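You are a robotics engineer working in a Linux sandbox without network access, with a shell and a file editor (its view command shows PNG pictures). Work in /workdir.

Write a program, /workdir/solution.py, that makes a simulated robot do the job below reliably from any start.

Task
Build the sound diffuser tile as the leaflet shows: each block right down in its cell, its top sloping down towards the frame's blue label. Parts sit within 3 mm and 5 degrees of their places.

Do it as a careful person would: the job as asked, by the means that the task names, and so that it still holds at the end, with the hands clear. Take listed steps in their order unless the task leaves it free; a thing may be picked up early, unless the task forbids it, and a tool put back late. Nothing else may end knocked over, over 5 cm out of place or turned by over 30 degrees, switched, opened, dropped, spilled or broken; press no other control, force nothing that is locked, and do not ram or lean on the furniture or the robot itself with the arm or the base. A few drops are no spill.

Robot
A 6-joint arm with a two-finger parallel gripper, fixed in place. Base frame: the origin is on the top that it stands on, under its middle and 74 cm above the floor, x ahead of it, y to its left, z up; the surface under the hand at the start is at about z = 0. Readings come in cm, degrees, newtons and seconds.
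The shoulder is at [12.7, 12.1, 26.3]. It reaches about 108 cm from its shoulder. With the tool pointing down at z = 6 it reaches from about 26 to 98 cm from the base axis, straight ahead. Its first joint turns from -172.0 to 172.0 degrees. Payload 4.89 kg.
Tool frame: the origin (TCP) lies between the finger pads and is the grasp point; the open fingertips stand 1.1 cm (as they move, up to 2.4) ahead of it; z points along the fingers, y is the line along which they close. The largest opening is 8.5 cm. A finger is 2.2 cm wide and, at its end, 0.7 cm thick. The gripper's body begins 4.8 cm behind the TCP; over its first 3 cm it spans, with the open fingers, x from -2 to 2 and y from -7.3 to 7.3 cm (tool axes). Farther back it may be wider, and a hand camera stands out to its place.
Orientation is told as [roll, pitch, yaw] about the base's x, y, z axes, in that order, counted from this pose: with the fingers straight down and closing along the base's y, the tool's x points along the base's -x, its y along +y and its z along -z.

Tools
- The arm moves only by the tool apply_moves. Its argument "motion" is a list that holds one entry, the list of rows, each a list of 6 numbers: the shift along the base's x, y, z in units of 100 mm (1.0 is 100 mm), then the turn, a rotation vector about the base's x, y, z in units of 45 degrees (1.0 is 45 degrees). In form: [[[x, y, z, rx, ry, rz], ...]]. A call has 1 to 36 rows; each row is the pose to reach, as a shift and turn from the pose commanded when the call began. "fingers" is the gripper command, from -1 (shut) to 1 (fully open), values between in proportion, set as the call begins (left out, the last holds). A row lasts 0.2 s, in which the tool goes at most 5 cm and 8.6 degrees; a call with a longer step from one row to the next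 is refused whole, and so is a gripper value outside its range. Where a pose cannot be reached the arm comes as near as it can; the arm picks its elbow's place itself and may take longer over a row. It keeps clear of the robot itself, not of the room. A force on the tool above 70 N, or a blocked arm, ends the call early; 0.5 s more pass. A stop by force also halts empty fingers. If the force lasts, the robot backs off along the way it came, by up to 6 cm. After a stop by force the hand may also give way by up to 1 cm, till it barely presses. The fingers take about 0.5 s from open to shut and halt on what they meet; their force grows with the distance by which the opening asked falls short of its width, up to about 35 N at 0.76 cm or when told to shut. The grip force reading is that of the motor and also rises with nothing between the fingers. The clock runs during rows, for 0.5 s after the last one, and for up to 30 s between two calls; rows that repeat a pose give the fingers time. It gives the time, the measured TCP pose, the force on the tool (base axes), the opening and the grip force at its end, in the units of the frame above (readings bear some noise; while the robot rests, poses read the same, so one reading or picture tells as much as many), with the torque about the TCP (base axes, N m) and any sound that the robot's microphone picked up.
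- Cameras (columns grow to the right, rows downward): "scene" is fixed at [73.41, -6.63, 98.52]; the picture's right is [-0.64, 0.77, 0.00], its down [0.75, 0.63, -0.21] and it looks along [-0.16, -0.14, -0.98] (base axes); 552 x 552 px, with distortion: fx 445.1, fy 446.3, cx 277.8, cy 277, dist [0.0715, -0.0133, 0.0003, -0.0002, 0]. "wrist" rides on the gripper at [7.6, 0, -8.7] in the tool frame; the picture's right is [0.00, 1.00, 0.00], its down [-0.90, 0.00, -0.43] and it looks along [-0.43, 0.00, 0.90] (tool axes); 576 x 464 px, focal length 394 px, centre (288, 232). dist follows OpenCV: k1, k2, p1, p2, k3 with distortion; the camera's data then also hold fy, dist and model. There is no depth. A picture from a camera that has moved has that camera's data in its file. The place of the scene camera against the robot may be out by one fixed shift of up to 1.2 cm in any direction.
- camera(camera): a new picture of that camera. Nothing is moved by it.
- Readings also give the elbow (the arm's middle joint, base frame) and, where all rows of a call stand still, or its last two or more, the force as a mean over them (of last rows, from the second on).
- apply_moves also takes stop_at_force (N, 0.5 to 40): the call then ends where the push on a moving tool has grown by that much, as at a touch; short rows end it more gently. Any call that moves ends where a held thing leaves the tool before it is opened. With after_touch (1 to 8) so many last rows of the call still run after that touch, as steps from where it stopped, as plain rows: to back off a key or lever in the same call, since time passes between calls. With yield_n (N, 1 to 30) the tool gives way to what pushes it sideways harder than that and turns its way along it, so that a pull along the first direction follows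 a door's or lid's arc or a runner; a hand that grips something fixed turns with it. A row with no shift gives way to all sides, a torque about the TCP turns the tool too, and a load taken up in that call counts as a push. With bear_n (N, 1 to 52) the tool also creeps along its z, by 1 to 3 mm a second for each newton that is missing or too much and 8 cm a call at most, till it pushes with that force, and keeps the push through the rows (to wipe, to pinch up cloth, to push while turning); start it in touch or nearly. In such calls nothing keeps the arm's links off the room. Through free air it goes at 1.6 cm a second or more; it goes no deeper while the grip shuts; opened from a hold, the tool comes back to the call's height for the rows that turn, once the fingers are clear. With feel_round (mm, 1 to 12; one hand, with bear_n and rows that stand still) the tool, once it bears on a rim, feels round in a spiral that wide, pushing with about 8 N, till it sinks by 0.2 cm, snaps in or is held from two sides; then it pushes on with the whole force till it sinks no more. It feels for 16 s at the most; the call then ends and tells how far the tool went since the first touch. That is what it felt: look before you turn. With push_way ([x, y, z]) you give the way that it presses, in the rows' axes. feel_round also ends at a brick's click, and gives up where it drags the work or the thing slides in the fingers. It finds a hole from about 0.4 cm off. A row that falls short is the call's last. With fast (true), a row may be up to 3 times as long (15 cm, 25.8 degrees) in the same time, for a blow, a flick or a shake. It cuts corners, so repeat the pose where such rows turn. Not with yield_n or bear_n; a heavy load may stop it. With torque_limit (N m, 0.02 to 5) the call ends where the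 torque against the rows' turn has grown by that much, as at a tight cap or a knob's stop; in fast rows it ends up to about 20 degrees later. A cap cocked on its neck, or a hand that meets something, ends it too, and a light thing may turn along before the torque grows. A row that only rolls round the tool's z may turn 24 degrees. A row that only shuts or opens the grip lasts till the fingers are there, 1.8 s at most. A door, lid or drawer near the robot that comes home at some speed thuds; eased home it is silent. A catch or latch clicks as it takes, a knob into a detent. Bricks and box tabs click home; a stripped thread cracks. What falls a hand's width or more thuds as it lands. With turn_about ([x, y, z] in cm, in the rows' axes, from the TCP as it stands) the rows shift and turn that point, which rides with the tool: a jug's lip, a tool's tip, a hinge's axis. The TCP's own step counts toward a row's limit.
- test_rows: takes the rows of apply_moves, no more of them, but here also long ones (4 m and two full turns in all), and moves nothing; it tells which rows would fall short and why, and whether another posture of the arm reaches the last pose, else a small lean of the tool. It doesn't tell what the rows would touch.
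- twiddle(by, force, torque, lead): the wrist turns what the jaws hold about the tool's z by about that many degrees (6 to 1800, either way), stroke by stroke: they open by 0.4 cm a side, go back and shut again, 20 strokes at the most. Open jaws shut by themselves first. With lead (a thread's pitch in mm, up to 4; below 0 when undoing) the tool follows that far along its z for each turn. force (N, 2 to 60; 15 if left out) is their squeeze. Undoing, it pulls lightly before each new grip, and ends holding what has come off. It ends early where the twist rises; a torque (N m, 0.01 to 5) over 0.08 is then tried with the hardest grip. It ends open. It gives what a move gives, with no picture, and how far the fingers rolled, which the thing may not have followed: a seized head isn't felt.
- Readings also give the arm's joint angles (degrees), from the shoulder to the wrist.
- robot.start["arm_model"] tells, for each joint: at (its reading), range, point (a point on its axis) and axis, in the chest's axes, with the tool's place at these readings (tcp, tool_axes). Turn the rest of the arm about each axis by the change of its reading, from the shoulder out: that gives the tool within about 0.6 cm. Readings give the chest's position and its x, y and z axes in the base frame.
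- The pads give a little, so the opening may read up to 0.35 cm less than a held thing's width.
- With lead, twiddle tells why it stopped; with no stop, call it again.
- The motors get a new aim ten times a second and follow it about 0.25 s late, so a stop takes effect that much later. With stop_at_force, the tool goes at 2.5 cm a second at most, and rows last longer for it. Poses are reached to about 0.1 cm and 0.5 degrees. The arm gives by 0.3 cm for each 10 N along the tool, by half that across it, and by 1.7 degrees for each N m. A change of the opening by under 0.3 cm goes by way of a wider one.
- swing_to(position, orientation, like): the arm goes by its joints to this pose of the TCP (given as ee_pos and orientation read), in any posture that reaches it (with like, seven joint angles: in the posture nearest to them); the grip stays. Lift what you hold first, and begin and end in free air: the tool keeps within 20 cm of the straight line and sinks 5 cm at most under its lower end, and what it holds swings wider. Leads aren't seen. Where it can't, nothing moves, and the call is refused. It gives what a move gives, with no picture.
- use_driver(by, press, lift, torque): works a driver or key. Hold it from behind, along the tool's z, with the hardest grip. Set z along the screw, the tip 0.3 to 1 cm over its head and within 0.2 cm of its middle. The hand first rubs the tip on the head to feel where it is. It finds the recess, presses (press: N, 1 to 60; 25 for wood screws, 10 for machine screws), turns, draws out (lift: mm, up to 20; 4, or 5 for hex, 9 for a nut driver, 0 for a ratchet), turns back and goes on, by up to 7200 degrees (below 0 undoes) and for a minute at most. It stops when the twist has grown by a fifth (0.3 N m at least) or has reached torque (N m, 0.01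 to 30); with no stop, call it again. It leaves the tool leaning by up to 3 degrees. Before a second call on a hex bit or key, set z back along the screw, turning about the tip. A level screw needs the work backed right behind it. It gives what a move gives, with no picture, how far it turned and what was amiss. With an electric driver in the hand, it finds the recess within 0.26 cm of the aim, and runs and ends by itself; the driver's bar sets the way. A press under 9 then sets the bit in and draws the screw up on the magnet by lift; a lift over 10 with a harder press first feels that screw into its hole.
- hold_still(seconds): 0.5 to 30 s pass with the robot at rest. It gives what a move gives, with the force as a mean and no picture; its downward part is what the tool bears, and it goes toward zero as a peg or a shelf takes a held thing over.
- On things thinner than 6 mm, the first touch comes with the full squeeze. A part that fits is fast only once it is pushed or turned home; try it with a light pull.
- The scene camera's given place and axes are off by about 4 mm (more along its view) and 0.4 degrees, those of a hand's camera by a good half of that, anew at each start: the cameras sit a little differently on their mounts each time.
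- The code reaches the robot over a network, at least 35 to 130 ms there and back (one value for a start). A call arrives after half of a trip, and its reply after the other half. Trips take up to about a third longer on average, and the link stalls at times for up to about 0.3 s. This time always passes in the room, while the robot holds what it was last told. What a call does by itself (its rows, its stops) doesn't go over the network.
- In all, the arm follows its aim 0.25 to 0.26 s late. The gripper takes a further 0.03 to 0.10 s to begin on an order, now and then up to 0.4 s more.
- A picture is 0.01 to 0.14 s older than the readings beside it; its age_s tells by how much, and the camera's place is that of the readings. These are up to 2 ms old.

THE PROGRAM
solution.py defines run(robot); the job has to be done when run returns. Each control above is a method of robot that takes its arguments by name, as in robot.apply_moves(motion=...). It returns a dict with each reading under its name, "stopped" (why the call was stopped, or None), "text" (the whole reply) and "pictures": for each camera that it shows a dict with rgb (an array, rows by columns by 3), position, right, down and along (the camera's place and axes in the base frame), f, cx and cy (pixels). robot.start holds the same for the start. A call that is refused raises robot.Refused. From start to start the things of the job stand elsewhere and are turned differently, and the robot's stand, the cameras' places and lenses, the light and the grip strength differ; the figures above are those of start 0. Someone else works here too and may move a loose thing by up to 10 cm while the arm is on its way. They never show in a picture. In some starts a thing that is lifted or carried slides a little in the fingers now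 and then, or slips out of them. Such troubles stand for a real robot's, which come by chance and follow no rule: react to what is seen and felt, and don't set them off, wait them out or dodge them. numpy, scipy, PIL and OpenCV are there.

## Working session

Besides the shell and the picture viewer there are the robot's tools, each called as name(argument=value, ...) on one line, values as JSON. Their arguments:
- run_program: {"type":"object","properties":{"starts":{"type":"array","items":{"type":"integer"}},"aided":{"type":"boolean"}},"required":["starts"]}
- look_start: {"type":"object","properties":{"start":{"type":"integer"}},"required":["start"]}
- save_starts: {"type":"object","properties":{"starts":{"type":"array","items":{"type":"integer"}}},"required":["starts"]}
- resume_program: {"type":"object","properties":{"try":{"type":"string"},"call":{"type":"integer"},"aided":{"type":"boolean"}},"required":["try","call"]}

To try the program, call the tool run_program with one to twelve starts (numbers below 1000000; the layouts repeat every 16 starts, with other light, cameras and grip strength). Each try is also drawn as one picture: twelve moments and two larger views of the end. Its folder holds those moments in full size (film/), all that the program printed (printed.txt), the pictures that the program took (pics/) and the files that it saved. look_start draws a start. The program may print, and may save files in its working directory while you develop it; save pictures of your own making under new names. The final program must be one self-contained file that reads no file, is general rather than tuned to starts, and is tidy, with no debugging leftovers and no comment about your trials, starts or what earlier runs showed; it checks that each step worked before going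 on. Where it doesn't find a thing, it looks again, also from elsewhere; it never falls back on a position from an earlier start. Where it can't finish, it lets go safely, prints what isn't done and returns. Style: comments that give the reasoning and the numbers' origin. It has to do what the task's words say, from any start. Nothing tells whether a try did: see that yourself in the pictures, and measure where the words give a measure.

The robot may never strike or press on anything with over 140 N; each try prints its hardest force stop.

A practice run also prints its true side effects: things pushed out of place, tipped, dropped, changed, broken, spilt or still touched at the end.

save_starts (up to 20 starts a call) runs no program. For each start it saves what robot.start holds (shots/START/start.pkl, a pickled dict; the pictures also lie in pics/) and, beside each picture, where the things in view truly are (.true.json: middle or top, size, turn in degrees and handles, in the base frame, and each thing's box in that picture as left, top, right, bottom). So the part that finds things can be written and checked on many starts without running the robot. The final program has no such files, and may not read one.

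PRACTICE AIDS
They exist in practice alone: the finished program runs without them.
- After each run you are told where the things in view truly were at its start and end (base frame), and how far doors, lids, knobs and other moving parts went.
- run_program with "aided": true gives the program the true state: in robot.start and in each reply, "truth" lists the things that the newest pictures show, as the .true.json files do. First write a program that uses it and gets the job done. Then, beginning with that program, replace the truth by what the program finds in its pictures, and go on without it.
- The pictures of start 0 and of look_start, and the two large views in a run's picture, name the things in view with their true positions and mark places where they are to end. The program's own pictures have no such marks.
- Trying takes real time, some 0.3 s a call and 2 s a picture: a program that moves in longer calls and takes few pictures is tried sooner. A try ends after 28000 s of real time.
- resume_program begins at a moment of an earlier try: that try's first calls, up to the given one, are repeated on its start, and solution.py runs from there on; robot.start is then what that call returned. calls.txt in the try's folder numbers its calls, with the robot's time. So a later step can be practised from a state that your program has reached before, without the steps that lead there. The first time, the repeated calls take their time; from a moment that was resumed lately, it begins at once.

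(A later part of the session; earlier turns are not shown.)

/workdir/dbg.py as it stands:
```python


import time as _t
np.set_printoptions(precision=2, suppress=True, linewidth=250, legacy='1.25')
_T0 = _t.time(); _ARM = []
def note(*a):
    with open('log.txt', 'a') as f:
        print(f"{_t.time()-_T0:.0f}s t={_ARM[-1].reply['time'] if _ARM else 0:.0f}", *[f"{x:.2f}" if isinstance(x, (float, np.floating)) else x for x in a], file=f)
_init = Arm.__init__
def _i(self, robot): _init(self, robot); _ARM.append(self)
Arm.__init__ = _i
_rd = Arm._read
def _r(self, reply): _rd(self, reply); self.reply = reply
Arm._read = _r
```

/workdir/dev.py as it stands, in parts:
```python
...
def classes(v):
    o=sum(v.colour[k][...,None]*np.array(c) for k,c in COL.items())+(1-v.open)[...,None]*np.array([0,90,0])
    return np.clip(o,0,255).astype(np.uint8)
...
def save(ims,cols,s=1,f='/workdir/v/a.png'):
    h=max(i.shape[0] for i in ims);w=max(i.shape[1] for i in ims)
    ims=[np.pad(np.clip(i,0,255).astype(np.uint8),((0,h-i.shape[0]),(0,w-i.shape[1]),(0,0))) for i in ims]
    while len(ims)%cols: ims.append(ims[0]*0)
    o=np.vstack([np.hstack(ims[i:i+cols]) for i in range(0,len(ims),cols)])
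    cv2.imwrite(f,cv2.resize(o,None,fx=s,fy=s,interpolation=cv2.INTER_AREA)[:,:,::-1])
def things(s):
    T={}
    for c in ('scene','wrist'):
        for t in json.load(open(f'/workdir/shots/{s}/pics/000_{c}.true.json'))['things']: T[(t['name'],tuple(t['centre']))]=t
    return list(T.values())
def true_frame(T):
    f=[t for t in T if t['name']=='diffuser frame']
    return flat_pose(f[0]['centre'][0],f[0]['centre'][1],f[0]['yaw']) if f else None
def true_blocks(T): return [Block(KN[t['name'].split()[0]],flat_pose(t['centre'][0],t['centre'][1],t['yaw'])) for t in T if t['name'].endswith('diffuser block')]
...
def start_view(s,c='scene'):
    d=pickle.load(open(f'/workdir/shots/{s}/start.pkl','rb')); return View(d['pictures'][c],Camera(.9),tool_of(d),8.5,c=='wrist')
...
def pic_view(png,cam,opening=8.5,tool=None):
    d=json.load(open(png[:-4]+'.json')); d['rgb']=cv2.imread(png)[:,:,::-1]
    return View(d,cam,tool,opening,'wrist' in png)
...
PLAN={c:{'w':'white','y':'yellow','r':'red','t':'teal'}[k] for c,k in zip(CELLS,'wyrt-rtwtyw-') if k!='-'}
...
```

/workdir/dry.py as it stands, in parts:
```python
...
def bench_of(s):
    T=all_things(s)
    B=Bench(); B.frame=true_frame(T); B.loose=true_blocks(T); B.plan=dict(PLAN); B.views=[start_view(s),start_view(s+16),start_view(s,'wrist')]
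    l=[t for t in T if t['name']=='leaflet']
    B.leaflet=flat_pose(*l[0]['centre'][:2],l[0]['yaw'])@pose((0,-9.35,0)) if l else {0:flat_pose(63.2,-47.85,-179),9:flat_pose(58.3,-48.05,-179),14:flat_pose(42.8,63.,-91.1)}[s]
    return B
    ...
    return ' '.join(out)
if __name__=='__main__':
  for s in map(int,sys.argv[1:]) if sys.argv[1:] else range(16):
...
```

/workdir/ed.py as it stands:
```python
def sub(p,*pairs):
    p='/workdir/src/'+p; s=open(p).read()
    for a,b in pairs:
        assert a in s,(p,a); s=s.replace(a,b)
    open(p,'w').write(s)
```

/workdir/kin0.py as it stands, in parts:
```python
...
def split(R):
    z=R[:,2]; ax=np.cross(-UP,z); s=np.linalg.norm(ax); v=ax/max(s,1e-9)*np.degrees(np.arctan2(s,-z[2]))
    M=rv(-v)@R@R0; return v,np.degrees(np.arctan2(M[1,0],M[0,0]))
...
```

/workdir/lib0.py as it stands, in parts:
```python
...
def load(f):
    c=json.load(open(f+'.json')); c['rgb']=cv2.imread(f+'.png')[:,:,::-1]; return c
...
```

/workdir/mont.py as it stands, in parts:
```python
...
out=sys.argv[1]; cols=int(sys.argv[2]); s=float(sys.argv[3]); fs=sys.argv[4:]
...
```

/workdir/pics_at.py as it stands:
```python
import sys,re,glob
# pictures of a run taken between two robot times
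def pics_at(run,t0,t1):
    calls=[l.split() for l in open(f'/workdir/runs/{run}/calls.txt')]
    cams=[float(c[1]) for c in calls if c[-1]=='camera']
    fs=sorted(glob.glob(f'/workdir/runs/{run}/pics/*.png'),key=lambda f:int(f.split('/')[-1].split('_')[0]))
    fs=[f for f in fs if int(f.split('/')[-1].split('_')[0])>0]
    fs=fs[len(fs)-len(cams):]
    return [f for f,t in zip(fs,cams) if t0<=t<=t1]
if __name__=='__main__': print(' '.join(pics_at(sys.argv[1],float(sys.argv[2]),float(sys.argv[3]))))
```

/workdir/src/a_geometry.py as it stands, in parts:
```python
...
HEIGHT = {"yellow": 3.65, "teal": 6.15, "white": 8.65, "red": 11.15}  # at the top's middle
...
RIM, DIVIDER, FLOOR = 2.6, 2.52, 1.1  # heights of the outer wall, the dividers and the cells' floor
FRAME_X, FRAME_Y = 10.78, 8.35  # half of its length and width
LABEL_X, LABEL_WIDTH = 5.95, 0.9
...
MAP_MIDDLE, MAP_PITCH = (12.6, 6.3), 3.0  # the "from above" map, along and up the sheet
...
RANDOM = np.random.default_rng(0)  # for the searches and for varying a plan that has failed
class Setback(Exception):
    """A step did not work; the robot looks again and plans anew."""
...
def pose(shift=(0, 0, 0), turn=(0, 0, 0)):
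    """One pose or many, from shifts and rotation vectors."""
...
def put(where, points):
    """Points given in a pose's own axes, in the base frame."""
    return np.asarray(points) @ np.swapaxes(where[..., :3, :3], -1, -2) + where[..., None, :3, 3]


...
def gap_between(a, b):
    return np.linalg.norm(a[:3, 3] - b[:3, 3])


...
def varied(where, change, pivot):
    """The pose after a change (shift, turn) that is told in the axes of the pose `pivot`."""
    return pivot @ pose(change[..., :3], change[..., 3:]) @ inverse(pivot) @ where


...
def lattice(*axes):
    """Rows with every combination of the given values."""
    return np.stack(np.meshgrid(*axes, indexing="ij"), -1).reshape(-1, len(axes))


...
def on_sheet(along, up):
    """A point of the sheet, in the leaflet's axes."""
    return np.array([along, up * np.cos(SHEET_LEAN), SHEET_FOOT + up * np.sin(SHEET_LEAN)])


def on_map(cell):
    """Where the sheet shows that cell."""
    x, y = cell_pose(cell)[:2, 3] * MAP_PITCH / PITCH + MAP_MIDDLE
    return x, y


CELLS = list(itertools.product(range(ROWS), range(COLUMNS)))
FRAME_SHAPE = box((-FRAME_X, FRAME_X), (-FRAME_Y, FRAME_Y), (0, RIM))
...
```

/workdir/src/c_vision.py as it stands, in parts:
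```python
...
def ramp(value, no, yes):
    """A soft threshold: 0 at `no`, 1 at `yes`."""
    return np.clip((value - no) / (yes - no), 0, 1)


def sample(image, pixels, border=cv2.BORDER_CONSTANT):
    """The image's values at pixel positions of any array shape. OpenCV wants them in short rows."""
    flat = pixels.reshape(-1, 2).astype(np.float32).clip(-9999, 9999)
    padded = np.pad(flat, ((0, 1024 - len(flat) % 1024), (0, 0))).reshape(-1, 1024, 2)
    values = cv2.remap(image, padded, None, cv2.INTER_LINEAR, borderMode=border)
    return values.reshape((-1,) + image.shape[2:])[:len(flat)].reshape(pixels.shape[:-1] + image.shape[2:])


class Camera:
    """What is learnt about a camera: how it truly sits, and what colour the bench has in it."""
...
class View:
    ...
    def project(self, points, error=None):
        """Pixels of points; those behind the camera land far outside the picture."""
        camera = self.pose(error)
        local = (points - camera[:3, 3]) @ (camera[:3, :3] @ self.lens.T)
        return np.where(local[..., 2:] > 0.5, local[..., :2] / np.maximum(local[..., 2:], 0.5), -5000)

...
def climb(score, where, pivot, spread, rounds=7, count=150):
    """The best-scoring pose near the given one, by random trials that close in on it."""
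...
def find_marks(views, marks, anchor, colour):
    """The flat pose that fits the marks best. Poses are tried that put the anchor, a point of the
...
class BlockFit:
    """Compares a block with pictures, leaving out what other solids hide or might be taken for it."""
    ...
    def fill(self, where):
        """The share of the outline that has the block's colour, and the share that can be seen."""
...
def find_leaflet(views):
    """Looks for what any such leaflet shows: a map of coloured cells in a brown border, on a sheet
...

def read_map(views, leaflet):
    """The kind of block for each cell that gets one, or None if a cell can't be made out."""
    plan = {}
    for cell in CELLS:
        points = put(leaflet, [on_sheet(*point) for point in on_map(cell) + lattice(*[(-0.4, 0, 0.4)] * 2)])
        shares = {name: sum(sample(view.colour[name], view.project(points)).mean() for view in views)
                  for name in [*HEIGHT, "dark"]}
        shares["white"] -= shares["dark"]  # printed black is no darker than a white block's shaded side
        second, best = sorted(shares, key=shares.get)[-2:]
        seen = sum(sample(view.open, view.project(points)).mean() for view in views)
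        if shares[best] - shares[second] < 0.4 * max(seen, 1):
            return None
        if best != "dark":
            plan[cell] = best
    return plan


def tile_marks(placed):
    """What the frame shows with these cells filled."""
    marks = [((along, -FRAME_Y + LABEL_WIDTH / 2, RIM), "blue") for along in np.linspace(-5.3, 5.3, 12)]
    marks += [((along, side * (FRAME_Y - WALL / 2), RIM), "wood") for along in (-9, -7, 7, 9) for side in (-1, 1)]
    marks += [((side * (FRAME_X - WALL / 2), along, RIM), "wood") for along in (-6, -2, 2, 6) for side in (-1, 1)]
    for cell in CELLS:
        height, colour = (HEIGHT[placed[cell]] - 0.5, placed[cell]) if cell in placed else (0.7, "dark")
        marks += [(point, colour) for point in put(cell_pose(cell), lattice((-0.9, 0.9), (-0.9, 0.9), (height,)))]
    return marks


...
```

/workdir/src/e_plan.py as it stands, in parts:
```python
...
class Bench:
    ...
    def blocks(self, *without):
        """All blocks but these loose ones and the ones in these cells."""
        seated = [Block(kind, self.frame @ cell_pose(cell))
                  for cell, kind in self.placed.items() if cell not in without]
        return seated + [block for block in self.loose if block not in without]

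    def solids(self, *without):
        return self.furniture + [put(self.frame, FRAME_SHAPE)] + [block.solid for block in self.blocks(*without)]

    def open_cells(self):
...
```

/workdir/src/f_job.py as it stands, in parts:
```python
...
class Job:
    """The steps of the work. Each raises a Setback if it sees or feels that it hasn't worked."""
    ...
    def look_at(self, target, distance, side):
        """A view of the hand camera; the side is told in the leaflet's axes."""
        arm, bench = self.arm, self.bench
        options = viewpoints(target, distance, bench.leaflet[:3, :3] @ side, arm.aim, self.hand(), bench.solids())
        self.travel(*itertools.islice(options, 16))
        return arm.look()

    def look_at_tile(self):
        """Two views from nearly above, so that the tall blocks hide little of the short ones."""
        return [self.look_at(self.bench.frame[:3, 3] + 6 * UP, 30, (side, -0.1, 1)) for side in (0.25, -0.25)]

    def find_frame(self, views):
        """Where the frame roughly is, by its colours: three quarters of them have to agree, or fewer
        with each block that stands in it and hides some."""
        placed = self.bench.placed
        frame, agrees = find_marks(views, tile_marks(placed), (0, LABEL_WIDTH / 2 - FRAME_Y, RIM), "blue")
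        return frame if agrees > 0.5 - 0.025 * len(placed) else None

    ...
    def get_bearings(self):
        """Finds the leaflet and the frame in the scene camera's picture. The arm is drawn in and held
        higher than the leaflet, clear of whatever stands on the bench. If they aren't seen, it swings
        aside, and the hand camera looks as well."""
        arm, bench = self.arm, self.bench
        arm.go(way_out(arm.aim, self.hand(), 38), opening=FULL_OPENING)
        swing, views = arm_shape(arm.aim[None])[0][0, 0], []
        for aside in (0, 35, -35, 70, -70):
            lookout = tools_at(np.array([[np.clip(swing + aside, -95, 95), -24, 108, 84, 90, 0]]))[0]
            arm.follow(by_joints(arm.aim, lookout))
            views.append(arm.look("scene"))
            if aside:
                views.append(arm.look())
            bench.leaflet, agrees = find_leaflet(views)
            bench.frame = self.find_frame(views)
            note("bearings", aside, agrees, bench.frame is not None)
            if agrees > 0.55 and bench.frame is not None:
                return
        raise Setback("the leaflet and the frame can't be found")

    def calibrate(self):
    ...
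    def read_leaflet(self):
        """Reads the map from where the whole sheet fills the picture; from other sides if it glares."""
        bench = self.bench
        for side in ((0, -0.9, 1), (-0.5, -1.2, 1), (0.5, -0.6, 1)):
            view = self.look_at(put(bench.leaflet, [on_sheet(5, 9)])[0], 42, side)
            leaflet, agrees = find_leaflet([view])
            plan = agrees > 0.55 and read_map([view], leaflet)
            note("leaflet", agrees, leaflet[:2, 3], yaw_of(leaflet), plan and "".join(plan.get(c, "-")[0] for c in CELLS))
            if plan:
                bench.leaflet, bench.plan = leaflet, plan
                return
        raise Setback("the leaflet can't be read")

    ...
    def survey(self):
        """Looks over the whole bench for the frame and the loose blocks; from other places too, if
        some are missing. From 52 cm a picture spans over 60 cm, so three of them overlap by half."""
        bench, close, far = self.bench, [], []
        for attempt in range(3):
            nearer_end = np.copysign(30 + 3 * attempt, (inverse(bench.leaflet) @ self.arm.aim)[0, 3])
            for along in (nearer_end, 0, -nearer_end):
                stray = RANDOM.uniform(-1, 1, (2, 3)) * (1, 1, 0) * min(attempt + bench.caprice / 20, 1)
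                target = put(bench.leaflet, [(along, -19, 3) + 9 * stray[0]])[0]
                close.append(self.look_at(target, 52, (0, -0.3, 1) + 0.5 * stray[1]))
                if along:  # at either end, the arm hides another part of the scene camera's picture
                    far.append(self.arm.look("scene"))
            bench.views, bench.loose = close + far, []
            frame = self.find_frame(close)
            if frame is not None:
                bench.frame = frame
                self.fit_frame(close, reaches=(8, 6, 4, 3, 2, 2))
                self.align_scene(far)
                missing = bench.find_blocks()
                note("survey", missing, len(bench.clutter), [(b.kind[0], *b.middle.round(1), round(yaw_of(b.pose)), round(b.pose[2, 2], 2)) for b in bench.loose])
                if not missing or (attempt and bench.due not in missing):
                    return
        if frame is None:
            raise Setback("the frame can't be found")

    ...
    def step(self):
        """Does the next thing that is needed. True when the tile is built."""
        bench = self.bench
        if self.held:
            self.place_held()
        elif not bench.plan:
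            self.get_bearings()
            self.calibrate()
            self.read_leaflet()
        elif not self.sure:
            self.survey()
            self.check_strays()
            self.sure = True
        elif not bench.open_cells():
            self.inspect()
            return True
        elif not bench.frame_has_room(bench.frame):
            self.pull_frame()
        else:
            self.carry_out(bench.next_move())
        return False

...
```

View /workdir/v/a.png

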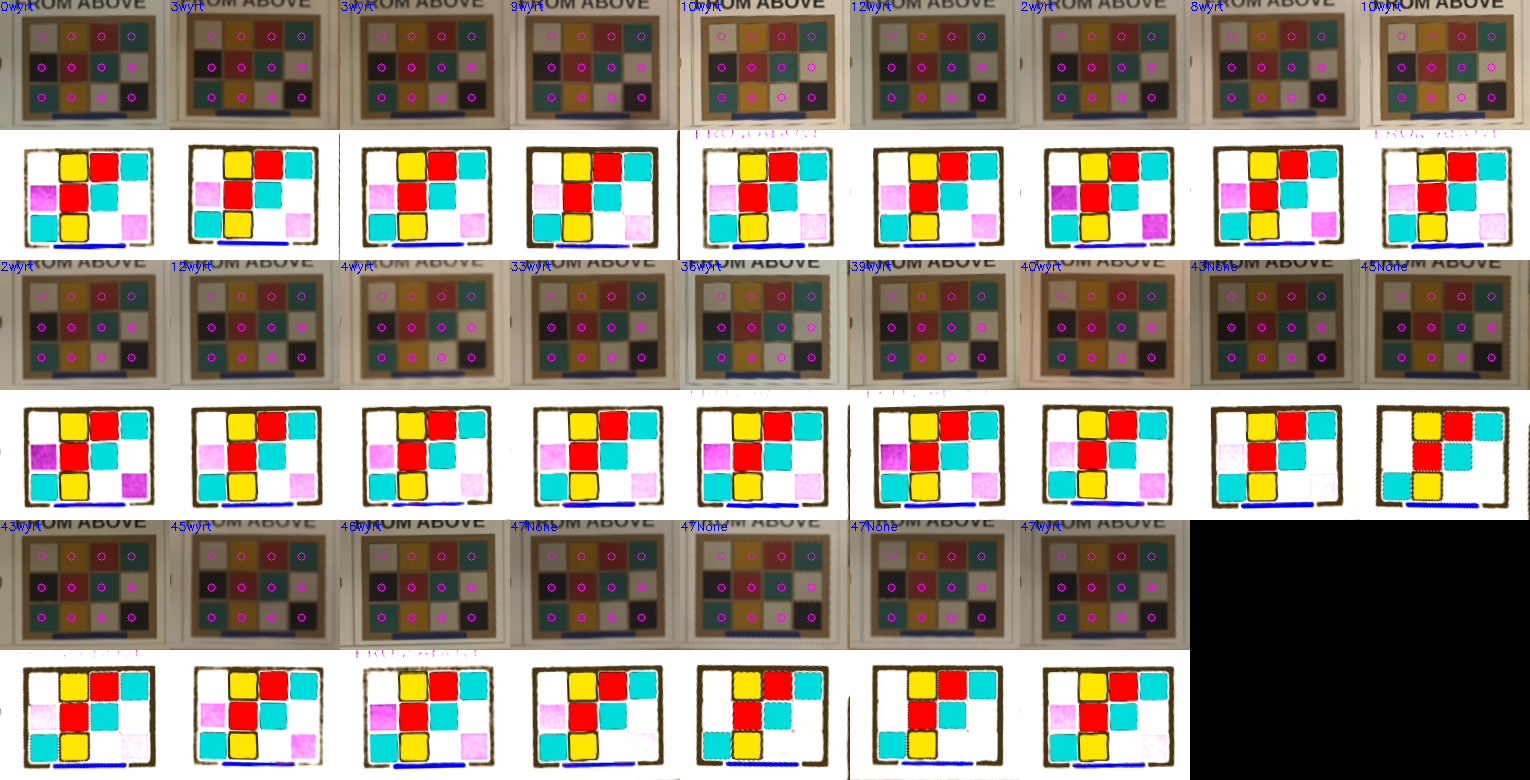

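```bash
cd /workdir && python - <<'E'
from ed import sub
s=open('src/c_vision.py').read()
a=s.index('def read_map'); b=s.index('def tile_marks')
s=s[:a]+'''def read_map(view, leaflet):
    """The kind of block for each cell that gets one, or None if a cell can't be made out. An empty cell
    and a white block are both printed grey: a quarter and three quarters as bright as the paper."""
    def mean(image, places):
        return sample(image, view.project(put(leaflet, [on_sheet(*place) for place in places]))).mean()

    plan, paper = {}, mean(view.image, MAP_MIDDLE + lattice((-7.6, 7.6), (-3, 0, 3)))
    for cell in CELLS:
        places = on_map(cell) + lattice((-0.4, 0, 0.4), (-0.4, 0, 0.4))
        shares = {kind: mean(view.colour[kind], places) for kind in ("yellow", "teal", "red")}
        grey, bright = mean(view.open, places) - sum(shares.values()), ramp(mean(view.image, places) / paper, 0.35, 0.6)
        shares.update(white=grey * bright, empty=grey * (1 - bright))
        best = max(shares, key=shares.get)
        note("  map", best, shares[best], mean(view.image, places) / paper)
        if not shares[best] > 0.75:
            return None
        if best != "empty":
            plan[cell] = best
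    return plan


'''+s[b:]
open('src/c_vision.py','w').write(s)
sub('f_job.py',('read_map([view], leaflet)','read_map(view, leaflet)'))
E
cat > t36.py <<'E'
exec(open('dev.py').read())
N=[]
def note(*a): N.append(a)
for run,f,L,err,wood in pickle.load(open('v/leaf.pkl','rb')):
    c=Camera(.3); c.error=err; c.wood=wood; v=pic_view(f,c); print(read_map(v,L)==PLAN,end=' ')
for k in ('white','empty','yellow','teal','red'):
    x=np.array([a[2:] for a in N if a[1]==k]); print(k,len(x),x.min(0),x.max(0))
E
python t36.py; python mont.py v/a.png 3 0.9 $(python pics_at.py 022_start47 26 35)
```

```text
True True True True True True True True True True True True True True True True True True True True True True True True True white 75 [1.   0.64] [1.   0.88]
empty 50 [1.   0.18] [1.   0.25]
yellow 50 [1.   0.44] [1.   0.58]
teal 75 [1.  0.3] [1.   0.41]
red 50 [1.   0.31] [1.   0.41]
```

View /workdir/v/a.png

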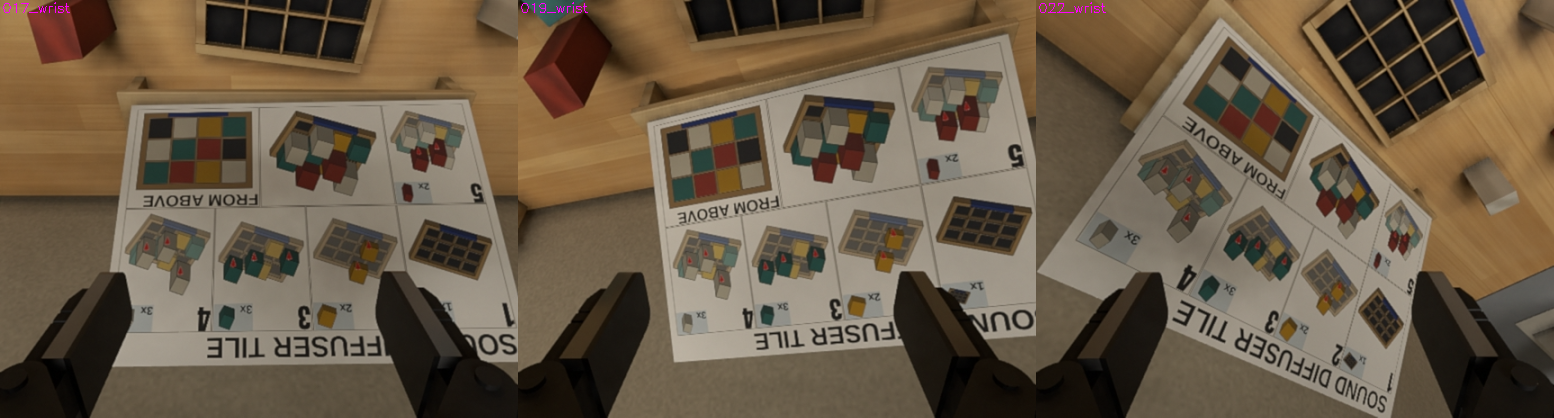

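```bash
cd /workdir && python - <<'E'
from ed import sub
sub('c_vision.py',('''        grey, bright = mean(view.open, places) - sum(shares.values()), ramp(mean(view.image, places) / paper, 0.35, 0.6)
''','''        grey = mean(view.open, places) - sum(shares.values())
        bright = ramp(mean(view.image, places) / paper, 0.35, 0.55)
'''),('''        note("  map", best, shares[best], mean(view.image, places) / paper)
''',''))
E
ls shots | tr '\n' ' '
```

```text
0 1 10 11 12 13 14 15 16 17 18 19 2 20 21 22 23 24 25 26 27 28 29 3 30 31 4 5 6 7 8 9 
```

save_starts(starts=[1000,1001,1002,1003,1004,1005,1006,1007,1008,1009,1010,1011,1012,1013,1014,1015,1016,1017,1018,1019])

```text
shots/1000: start.pkl, pics/000_scene.true.json, pics/000_wrist.true.json
shots/1001: start.pkl, pics/000_scene.true.json, pics/000_wrist.true.json
shots/1002: start.pkl, pics/000_scene.true.json, pics/000_wrist.true.json
shots/1003: start.pkl, pics/000_scene.true.json, pics/000_wrist.true.json
shots/1004: start.pkl, pics/000_scene.true.json, pics/000_wrist.true.json
shots/1005: start.pkl, pics/000_scene.true.json, pics/000_wrist.true.json
shots/1006: start.pkl, pics/000_scene.true.json, pics/000_wrist.true.json
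shots/1007: start.pkl, pics/000_scene.true.json, pics/000_wrist.true.json
shots/1008: start.pkl, pics/000_scene.true.json, pics/000_wrist.true.json
shots/1009: start.pkl, pics/000_scene.true.json, pics/000_wrist.true.json
shots/1010: start.pkl, pics/000_scene.true.json, pics/000_wrist.true.json
shots/1011: start.pkl, pics/000_scene.true.json, pics/000_wrist.true.json
shots/1012: start.pkl, pics/000_scene.true.json, pics/000_wrist.true.json
shots/1013: start.pkl, pics/000_scene.true.json, pics/000_wrist.true.json
shots/1014: start.pkl, pics/000_scene.true.json, pics/000_wrist.true.json
shots/1015: start.pkl, pics/000_scene.true.json, pics/000_wrist.true.json
shots/1016: start.pkl, pics/000_scene.true.json, pics/000_wrist.true.json
shots/1017: start.pkl, pics/000_scene.true.json, pics/000_wrist.true.json
shots/1018: start.pkl, pics/000_scene.true.json, pics/000_wrist.true.json
shots/1019: start.pkl, pics/000_scene.true.json, pics/000_wrist.true.json
```

save_starts(starts=[1020,1021,1022,1023,1024,1025,1026,1027,1028,1029,1030,1031,1032,1033,1034,1035,1036,1037,1038,1039])

```text
shots/1020: start.pkl, pics/000_scene.true.json, pics/000_wrist.true.json
shots/1021: start.pkl, pics/000_scene.true.json, pics/000_wrist.true.json
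shots/1022: start.pkl, pics/000_scene.true.json, pics/000_wrist.true.json
shots/1023: start.pkl, pics/000_scene.true.json, pics/000_wrist.true.json
shots/1024: start.pkl, pics/000_scene.true.json, pics/000_wrist.true.json
shots/1025: start.pkl, pics/000_scene.true.json, pics/000_wrist.true.json
shots/1026: start.pkl, pics/000_scene.true.json, pics/000_wrist.true.json
shots/1027: start.pkl, pics/000_scene.true.json, pics/000_wrist.true.json
shots/1028: start.pkl, pics/000_scene.true.json, pics/000_wrist.true.json
shots/1029: start.pkl, pics/000_scene.true.json, pics/000_wrist.true.json
shots/1030: start.pkl, pics/000_scene.true.json, pics/000_wrist.true.json
shots/1031: start.pkl, pics/000_scene.true.json, pics/000_wrist.true.json
shots/1032: start.pkl, pics/000_scene.true.json, pics/000_wrist.true.json
shots/1033: start.pkl, pics/000_scene.true.json, pics/000_wrist.true.json
shots/1034: start.pkl, pics/000_scene.true.json, pics/000_wrist.true.json
shots/1035: start.pkl, pics/000_scene.true.json, pics/000_wrist.true.json
shots/1036: start.pkl, pics/000_scene.true.json, pics/000_wrist.true.json
shots/1037: start.pkl, pics/000_scene.true.json, pics/000_wrist.true.json
shots/1038: start.pkl, pics/000_scene.true.json, pics/000_wrist.true.json
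shots/1039: start.pkl, pics/000_scene.true.json, pics/000_wrist.true.json
```

save_starts(starts=[1040,1041,1042,1043,1044,1045,1046,1047,1048,1049,1050,1051,1052,1053,1054,1055,1056,1057,1058,1059])

```text
shots/1040: start.pkl, pics/000_scene.true.json, pics/000_wrist.true.json
shots/1041: start.pkl, pics/000_scene.true.json, pics/000_wrist.true.json
shots/1042: start.pkl, pics/000_scene.true.json, pics/000_wrist.true.json
shots/1043: start.pkl, pics/000_scene.true.json, pics/000_wrist.true.json
shots/1044: start.pkl, pics/000_scene.true.json, pics/000_wrist.true.json
shots/1045: start.pkl, pics/000_scene.true.json, pics/000_wrist.true.json
shots/1046: start.pkl, pics/000_scene.true.json, pics/000_wrist.true.json
shots/1047: start.pkl, pics/000_scene.true.json, pics/000_wrist.true.json
shots/1048: start.pkl, pics/000_scene.true.json, pics/000_wrist.true.json
shots/1049: start.pkl, pics/000_scene.true.json, pics/000_wrist.true.json
shots/1050: start.pkl, pics/000_scene.true.json, pics/000_wrist.true.json
shots/1051: start.pkl, pics/000_scene.true.json, pics/000_wrist.true.json
shots/1052: start.pkl, pics/000_scene.true.json, pics/000_wrist.true.json
shots/1053: start.pkl, pics/000_scene.true.json, pics/000_wrist.true.json
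shots/1054: start.pkl, pics/000_scene.true.json, pics/000_wrist.true.json
shots/1055: start.pkl, pics/000_scene.true.json, pics/000_wrist.true.json
shots/1056: start.pkl, pics/000_scene.true.json, pics/000_wrist.true.json
shots/1057: start.pkl, pics/000_scene.true.json, pics/000_wrist.true.json
shots/1058: start.pkl, pics/000_scene.true.json, pics/000_wrist.true.json
shots/1059: start.pkl, pics/000_scene.true.json, pics/000_wrist.true.json
```

```bash
cd /workdir && cat > t37.py <<'E'
exec(open('dry.py').read().split("if __name__")[0])
rows=[]
for s in range(1000+int(sys.argv[1]),1060,2):
    B=bench_of(s%16); T=things(s); out=f'{s} L{s%16}'
    f=true_frame(T)
    if f is not None and gap_between(f,B.frame)>.5: out+=' OTHER LAYOUT'
    for c in ('scene','wrist'):
        v=start_view(s,c)
        if c=='scene':
            L,a=find_leaflet([v]); F,b=find_marks([v],tile_marks({}),(0, LABEL_WIDTH / 2 - FRAME_Y, RIM), "blue")
            vis=sample(v.open,v.project(put(B.frame,[m[0] for m in tile_marks({})]))).mean()
            out+=f' leaf {a:.2f}/{gap_between(L,B.leaflet):.1f} frame {b:.2f}/{gap_between(F,B.frame) if F is not None else 99:.1f} vis {vis:.1f}'
        out+=' |'
        for k in HEIGHT:
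            x=[]
            for b in true_blocks(T):
                if b.kind!=k: continue
                fit=BlockFit(k,[v],b.middle,[o.solid for o in true_blocks(T) if gap_between(o.pose,b.pose)>1],[])
                if fit.fill(b.pose)[1]>.95:
                    w,_=climb(fit.cover,b.pose,pose(b.middle),np.array([.8,.8,0,0,0,0])); x.append(fit.fill(w)[0])
            out+=f' {k[0]}{min(x):.2f}' if x else '      '
    print(out,flush=True)
E
(OMP_NUM_THREADS=1 python t37.py 0 > v/o0.txt & OMP_NUM_THREADS=1 python t37.py 1 > v/o1.txt; wait); sort v/o0.txt v/o1.txt
```

```text
1000 L8 leaf 0.76/1.0 frame 1.00/0.2 vis 1.0 | y0.77 t0.85 w0.87 r0.92 | y0.90       w1.00      
1001 L9 leaf 0.76/0.8 frame 0.98/1.1 vis 1.0 | y0.92 t0.77 w0.99 r0.91 | y0.95 t0.93 w0.96 r0.98
1002 L10 leaf 0.80/0.9 frame 1.00/0.9 vis 1.0 | y0.91 t0.79 w0.91 r0.82 |       t0.92 w0.61 r0.97
1003 L11 leaf 0.73/0.5 frame 1.00/0.6 vis 1.0 | y0.93 t0.83 w0.99 r0.89 | y0.77 t0.86       r0.94
1004 L12 leaf 0.71/0.7 frame 1.00/0.9 vis 1.0 | y0.95 t0.82 w0.78 r0.88 |                        
1005 L13 leaf 0.82/1.1 frame 1.00/1.2 vis 1.0 | y0.79 t0.76 w0.88 r0.89 | y0.94 t0.90       r0.94
1006 L14 leaf 0.77/1.2 frame 1.00/1.2 vis 1.0 | y0.94 t0.80 w0.89 r0.91 |       t0.85            
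1007 L15 leaf 0.82/1.0 frame 1.00/0.9 vis 1.0 | y0.85 t0.78 w0.95 r0.86 |             w0.62 r0.93
1008 L0 leaf 0.66/1.4 frame 1.00/1.1 vis 1.0 | y0.95 t0.78 w0.76 r0.84 |       t0.86            
1009 L1 leaf 0.82/0.5 frame 1.00/0.6 vis 1.0 | y0.89 t0.80 w0.92 r0.89 | y0.93 t0.94            
1010 L2 leaf 0.79/1.5 frame 1.00/1.5 vis 1.0 | y0.89 t0.78 w0.98 r0.88 | y0.79 t0.88 w0.98 r0.95
1011 L3 leaf 0.79/0.6 frame 1.00/0.7 vis 1.0 | y0.90 t0.85 w0.81 r0.87 | y0.95                  
1012 L4 leaf 0.71/0.1 frame 1.00/0.2 vis 1.0 | y0.92 t0.85 w0.91 r0.90 |             w0.99      
1013 L5 leaf 0.76/0.3 frame 0.34/65.4 vis 1.0 | y0.89 t0.79 w0.76 r0.86 | y0.95       w0.72 r0.95
1014 L6 leaf 0.75/0.4 frame 1.00/0.1 vis 1.0 | y0.92 t0.78 w0.93 r0.86 |                        
1015 L7 leaf 0.73/1.0 frame 1.00/1.0 vis 1.0 | y0.93 t0.83 w0.95 r0.89 | y0.88 t0.85 w0.84 r0.96
1016 L8 leaf 0.45/1.2 frame 0.04/11.2 vis 0.1 | y0.91 t0.81 w0.98 r0.91 | y0.69 t0.89            
1017 L9 leaf 0.76/1.5 frame 0.98/2.1 vis 1.0 | y0.94 t0.86 w0.90 r0.89 | y0.83 t0.91            
1018 L10 leaf 0.80/1.0 frame 1.00/0.5 vis 1.0 | y0.92 t0.80 w0.75 r0.75 | y0.93 t0.91 w0.92 r0.95
1019 L11 leaf 0.78/0.8 frame 1.00/1.0 vis 1.0 | y0.95 t0.83 w0.98 r0.90 | y0.95 t0.92            
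1020 L12 leaf 0.77/1.2 frame 1.00/1.3 vis 1.0 | y0.91 t0.83 w0.98 r0.88 | y0.69 t0.90       r0.96
1021 L13 leaf 0.75/0.5 frame 1.00/0.4 vis 1.0 | y0.91 t0.81 w0.90 r0.90 | y0.99                  
1022 L14 leaf 0.74/1.0 frame 0.96/1.2 vis 1.0 | y0.94 t0.80 w0.98 r0.85 |       t0.90            
1023 L15 leaf 0.67/1.3 frame 1.00/1.5 vis 1.0 | y0.93 t0.83 w0.95 r0.87 | y0.88 t0.90 w0.97      
1024 L0 leaf 0.73/0.4 frame 1.00/0.2 vis 1.0 | y0.94 t0.85 w0.96 r0.91 |                        
1025 L1 leaf 0.70/2.0 frame 0.99/1.8 vis 1.0 | y0.89 t0.80 w0.93 r0.80 |       t0.89            
1026 L2 leaf 0.76/1.2 frame 1.00/0.9 vis 1.0 | y0.80 t0.79 w0.84 r0.84 |                        
1027 L3 leaf 0.79/0.2 frame 1.00/0.3 vis 1.0 | y0.90 t0.85 w0.96 r0.89 | y0.97                  
1028 L4 leaf 0.76/1.6 frame 1.00/1.3 vis 1.0 | y0.93 t0.85 w0.92 r0.92 |             w0.98 r0.98
1029 L5 leaf 0.76/0.4 frame 0.17/2.3 vis 1.0 | y0.92 t0.82 w0.95 r0.88 |       t0.84            
1030 L6 leaf 0.57/1.0 frame 1.00/0.9 vis 1.0 | y0.91 t0.83 w0.96 r0.90 |       t0.89            
1031 L7 leaf 0.75/0.8 frame 1.00/0.9 vis 1.0 | y0.86 t0.81 w0.91 r0.88 |       t0.85            
1032 L8 leaf 0.77/1.7 frame 1.00/1.7 vis 1.0 | y0.91 t0.80 w0.92 r0.89 | y0.96       w0.63      
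1033 L9 leaf 0.75/1.9 frame 0.98/2.2 vis 1.0 | y0.75 t0.82 w0.95 r0.88 | y0.92 t0.90 w0.82 r0.93
1034 L10 leaf 0.73/0.7 frame 1.00/0.8 vis 1.0 | y0.91 t0.77 w0.73 r0.73 |                        
1035 L11 leaf 0.73/1.8 frame 1.00/1.3 vis 1.0 | y0.96 t0.82 w0.79 r0.87 |                        
1036 L12 leaf 0.78/0.4 frame 0.97/0.5 vis 1.0 | y0.92 t0.85 w0.98 r0.86 | y0.93 t0.90            
1037 L13 leaf 0.68/1.6 frame 0.99/1.4 vis 1.0 | y0.91 t0.79 w0.98 r0.84 | y0.91 t0.87            
1038 L14 leaf 0.78/0.7 frame 1.00/0.2 vis 1.0 | y0.94 t0.80 w0.90 r0.88 | y0.92 t0.87 w0.99 r0.91
1039 L15 leaf 0.58/0.8 frame 1.00/0.9 vis 1.0 | y0.85 t0.82 w0.95 r0.89 |       t0.88            
1040 L0 leaf 0.75/1.5 frame 1.00/1.6 vis 1.0 | y0.96 t0.83 w0.97 r0.88 |       t0.83            
1041 L1 leaf 0.77/0.8 frame 1.00/0.7 vis 1.0 | y0.94 t0.84 w0.91 r0.91 |                        
1042 L2 leaf 0.68/1.4 frame 1.00/1.4 vis 1.0 |       t0.82 w0.92 r0.86 |       t0.93            
1043 L3 leaf 0.73/1.4 frame 1.00/1.5 vis 1.0 | y0.91 t0.85 w0.98 r0.92 |                        
1044 L4 leaf 0.37/21.4 frame 1.00/0.4 vis 1.0 | y0.63 t0.52 w0.97       | y0.94 t0.90       r0.94
1045 L5 leaf 0.77/1.0 frame 0.45/1.0 vis 1.0 | y0.91 t0.84 w0.74 r0.89 |       t0.89            
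1046 L6 leaf 0.72/1.0 frame 1.00/0.8 vis 1.0 | y0.86 t0.84 w0.97 r0.91 |                        
1047 L7 leaf 0.76/1.2 frame 1.00/1.0 vis 1.0 | y0.91 t0.81 w0.92 r0.87 |       t0.91            
1048 L8 leaf 0.57/0.4 frame 1.00/1.1 vis 1.0 | y0.95 t0.84 w0.96 r0.94 | y0.78 t0.90 w0.97      
1049 L9 leaf 0.76/1.1 frame 0.99/1.3 vis 1.0 | y0.92 t0.79 w0.98 r0.92 |       t0.89 w0.98 r0.97
1050 L10 leaf 0.74/0.7 frame 0.99/0.8 vis 1.0 | y0.93 t0.77 w0.57 r0.72 |       t0.90            
1051 L11 leaf 0.35/13.1 frame 1.00/0.3 vis 1.0 | y0.93 t0.81 w0.86 r0.88 | y0.83 t0.89 w0.98      
1052 L12 leaf 0.79/0.7 frame 1.00/0.8 vis 1.0 | y0.92 t0.81 w0.78 r0.86 |                        
1053 L13 leaf 0.75/1.5 frame 1.00/1.6 vis 1.0 | y0.94 t0.83 w0.81 r0.86 | y0.91 t0.86 w0.94      
1054 L14 leaf 0.77/0.6 frame 0.97/0.9 vis 1.0 | y0.97 t0.82 w0.97 r0.90 | y0.94 t0.90            
1055 L15 leaf 0.49/0.5 frame 1.00/0.4 vis 1.0 | y0.85 t0.80 w0.97 r0.90 |                        
1056 L0 leaf 0.82/1.5 frame 1.00/1.2 vis 1.0 | y0.95 t0.83 w0.97 r0.84 |       t0.87            
1057 L1 leaf 0.76/1.5 frame 0.59/1.6 vis 0.6 | y0.98 t0.84 w0.85 r0.93 | y0.90 t0.86            
1058 L2 leaf 0.80/1.9 frame 1.00/1.8 vis 1.0 | y0.90 t0.81 w0.90 r0.85 | y0.90 t0.85            
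1059 L3 leaf 0.39/56.7 frame 0.95/1.2 vis 1.0 | y0.90 t0.85 w0.90 r0.95 | y0.92 t0.90 w1.00      
```

```bash
cd /workdir && cat > t38.py <<'E'
exec(open('dry.py').read().split("if __name__")[0])
ims=[];c2=[]
for s in (1013,1029,1045,5,1050):
    v=start_view(s); B=bench_of(s%16); c=v.project(B.frame[:3,3]).astype(int)
    cut=lambda im: cv2.resize(im[max(c[1]-100,0):c[1]+100,max(c[0]-100,0):c[0]+100].astype(np.uint8),(300,300))
    ims.append(cut(v.image)); c2.append(cut(classes(v)))
c3=[cv2.resize(start_view(s).image,(300,300)) for s in (1044,1051,1059,1055,1030)]
save(ims+c2+c3,5)
E
python t38.py
```

```text
(no output)
```

View /workdir/v/a.png

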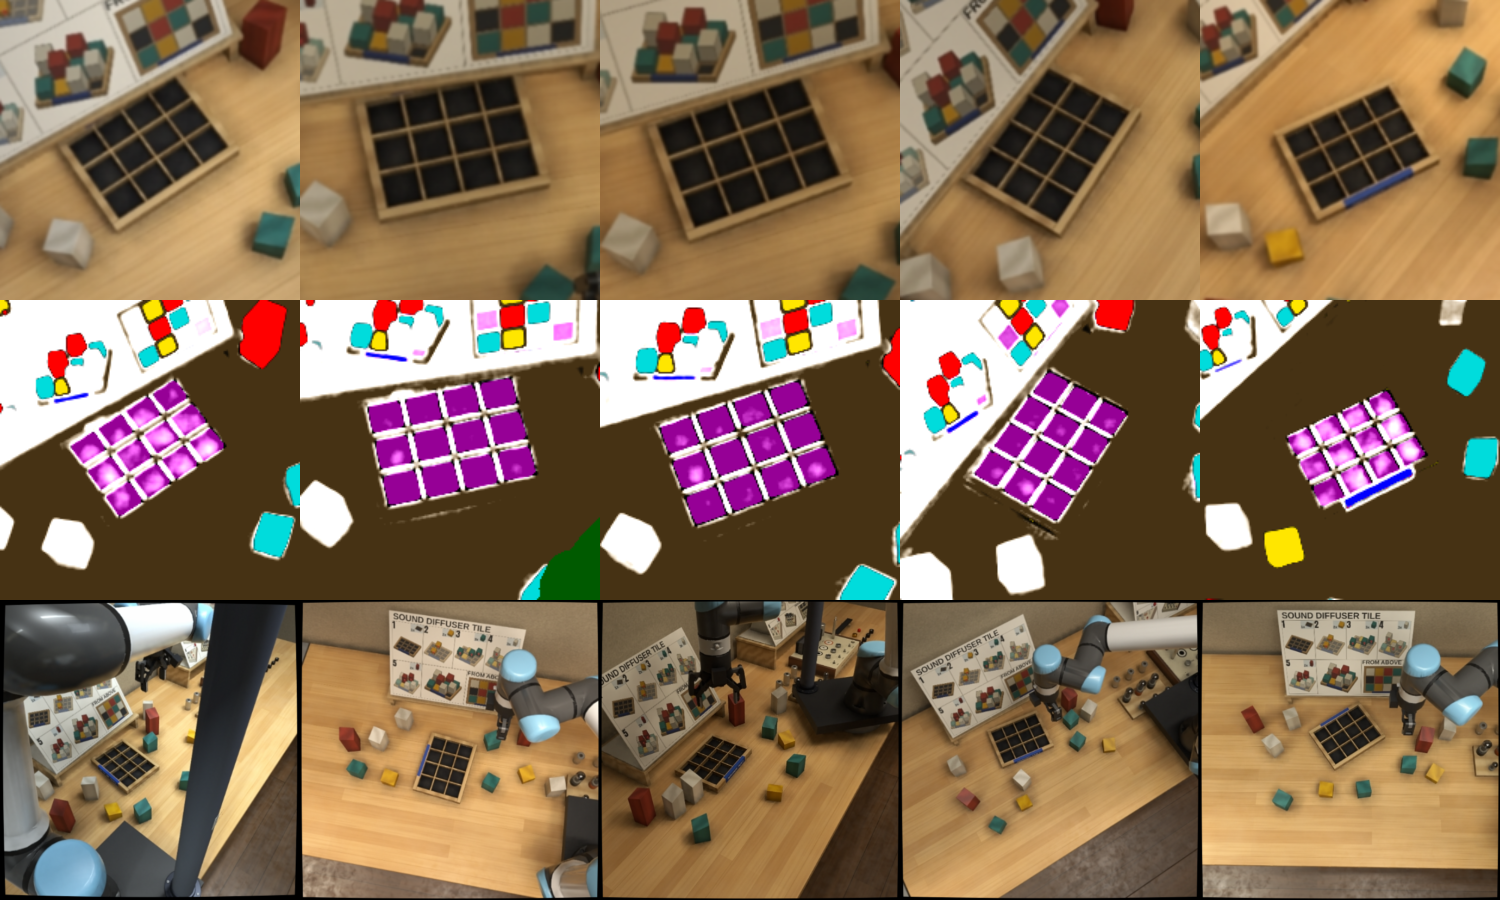

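```bash
cd /workdir && python - <<'E'
from ed import sub
sub('f_job.py',
('''        """Finds the leaflet and the frame in the scene camera's picture. The arm is drawn in and held
        higher than the leaflet, clear of whatever stands on the bench. If they aren't seen, it swings
        aside, and the hand camera looks as well."""
''','''        """Finds the leaflet in the scene camera's picture. The arm is drawn in and held higher than
        the leaflet, clear of whatever stands on the bench. If it isn't seen, the arm swings aside, and
        the hand camera looks as well."""
'''),
('''            bench.frame = self.find_frame(views)
            note("bearings", aside, agrees, bench.frame is not None)
            if agrees > 0.55 and bench.frame is not None:
                return
        raise Setback("the leaflet and the frame can't be found")
''','''            note("bearings", aside, agrees, bench.leaflet[:2, 3] if agrees else None)
            if agrees > 0.55:
                return
        raise Setback("the leaflet can't be found")

    def seek_frame(self):
        """Looks for the frame with the hand camera, as the leaflet may hide its label from the other."""
        views = []
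        for along in (0, 30, -30):
            views.append(self.look_at_bench(along))
            self.bench.frame = self.find_frame(views)
            if self.bench.frame is not None:
                return
        raise Setback("the frame can't be found")
'''),
('''    def look_at_tile(self):
''','''    def look_at_bench(self, along, wander=0):
        """A view of the bench in front of the leaflet, or to its side. From 52 cm a picture spans over
        60 cm, the bench's whole depth. With wander, the place and the side are varied."""
        aim, side = RANDOM.uniform(-wander, wander, (2, 3)) * (1, 1, 0)
        return self.look_at(put(self.bench.leaflet, [(along, -19, 3) + 9 * aim])[0], 52, (0, -0.3, 1) + 0.5 * side)

    def look_at_tile(self):
'''),
('''                stray = RANDOM.uniform(-1, 1, (2, 3)) * (1, 1, 0) * min(attempt + bench.caprice / 20, 1)
                target = put(bench.leaflet, [(along, -19, 3) + 9 * stray[0]])[0]
                close.append(self.look_at(target, 52, (0, -0.3, 1) + 0.5 * stray[1]))
''','''                close.append(self.look_at_bench(along, min(attempt + bench.caprice / 20, 1)))
'''),
('''        some are missing. From 52 cm a picture spans over 60 cm, so three of them overlap by half."""
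''','''        some are missing. The pictures overlap by half, so that each block is seen from two sides."""
'''),
('''            self.get_bearings()
''','''            self.get_bearings()
            self.seek_frame()
'''),
('''            views.append(self.look_at_bench(along))
''','''            views.append(self.look_at_bench(along, min(self.bench.caprice / 20, 1)))
'''),
)
sub('e_plan.py',
('''        return self.furniture + [put(self.frame, FRAME_SHAPE)] + [block.solid for block in self.blocks(*without)]
''','''        frame = [] if self.frame is None else [put(self.frame, FRAME_SHAPE)]
        return self.furniture + frame + [block.solid for block in self.blocks(*without)]
'''))
E
cat > harness3.py <<'E'

_survey = Job.survey
def _only(self):
    _survey(self)
    raise SystemExit0()
class SystemExit0(Exception): pass
Job.survey = _only
_run = run
def run(robot):
    try: _run(robot)
    except SystemExit0: pass
E
./mk.sh dbg.py harness3.py
```

```text
(no output)
```

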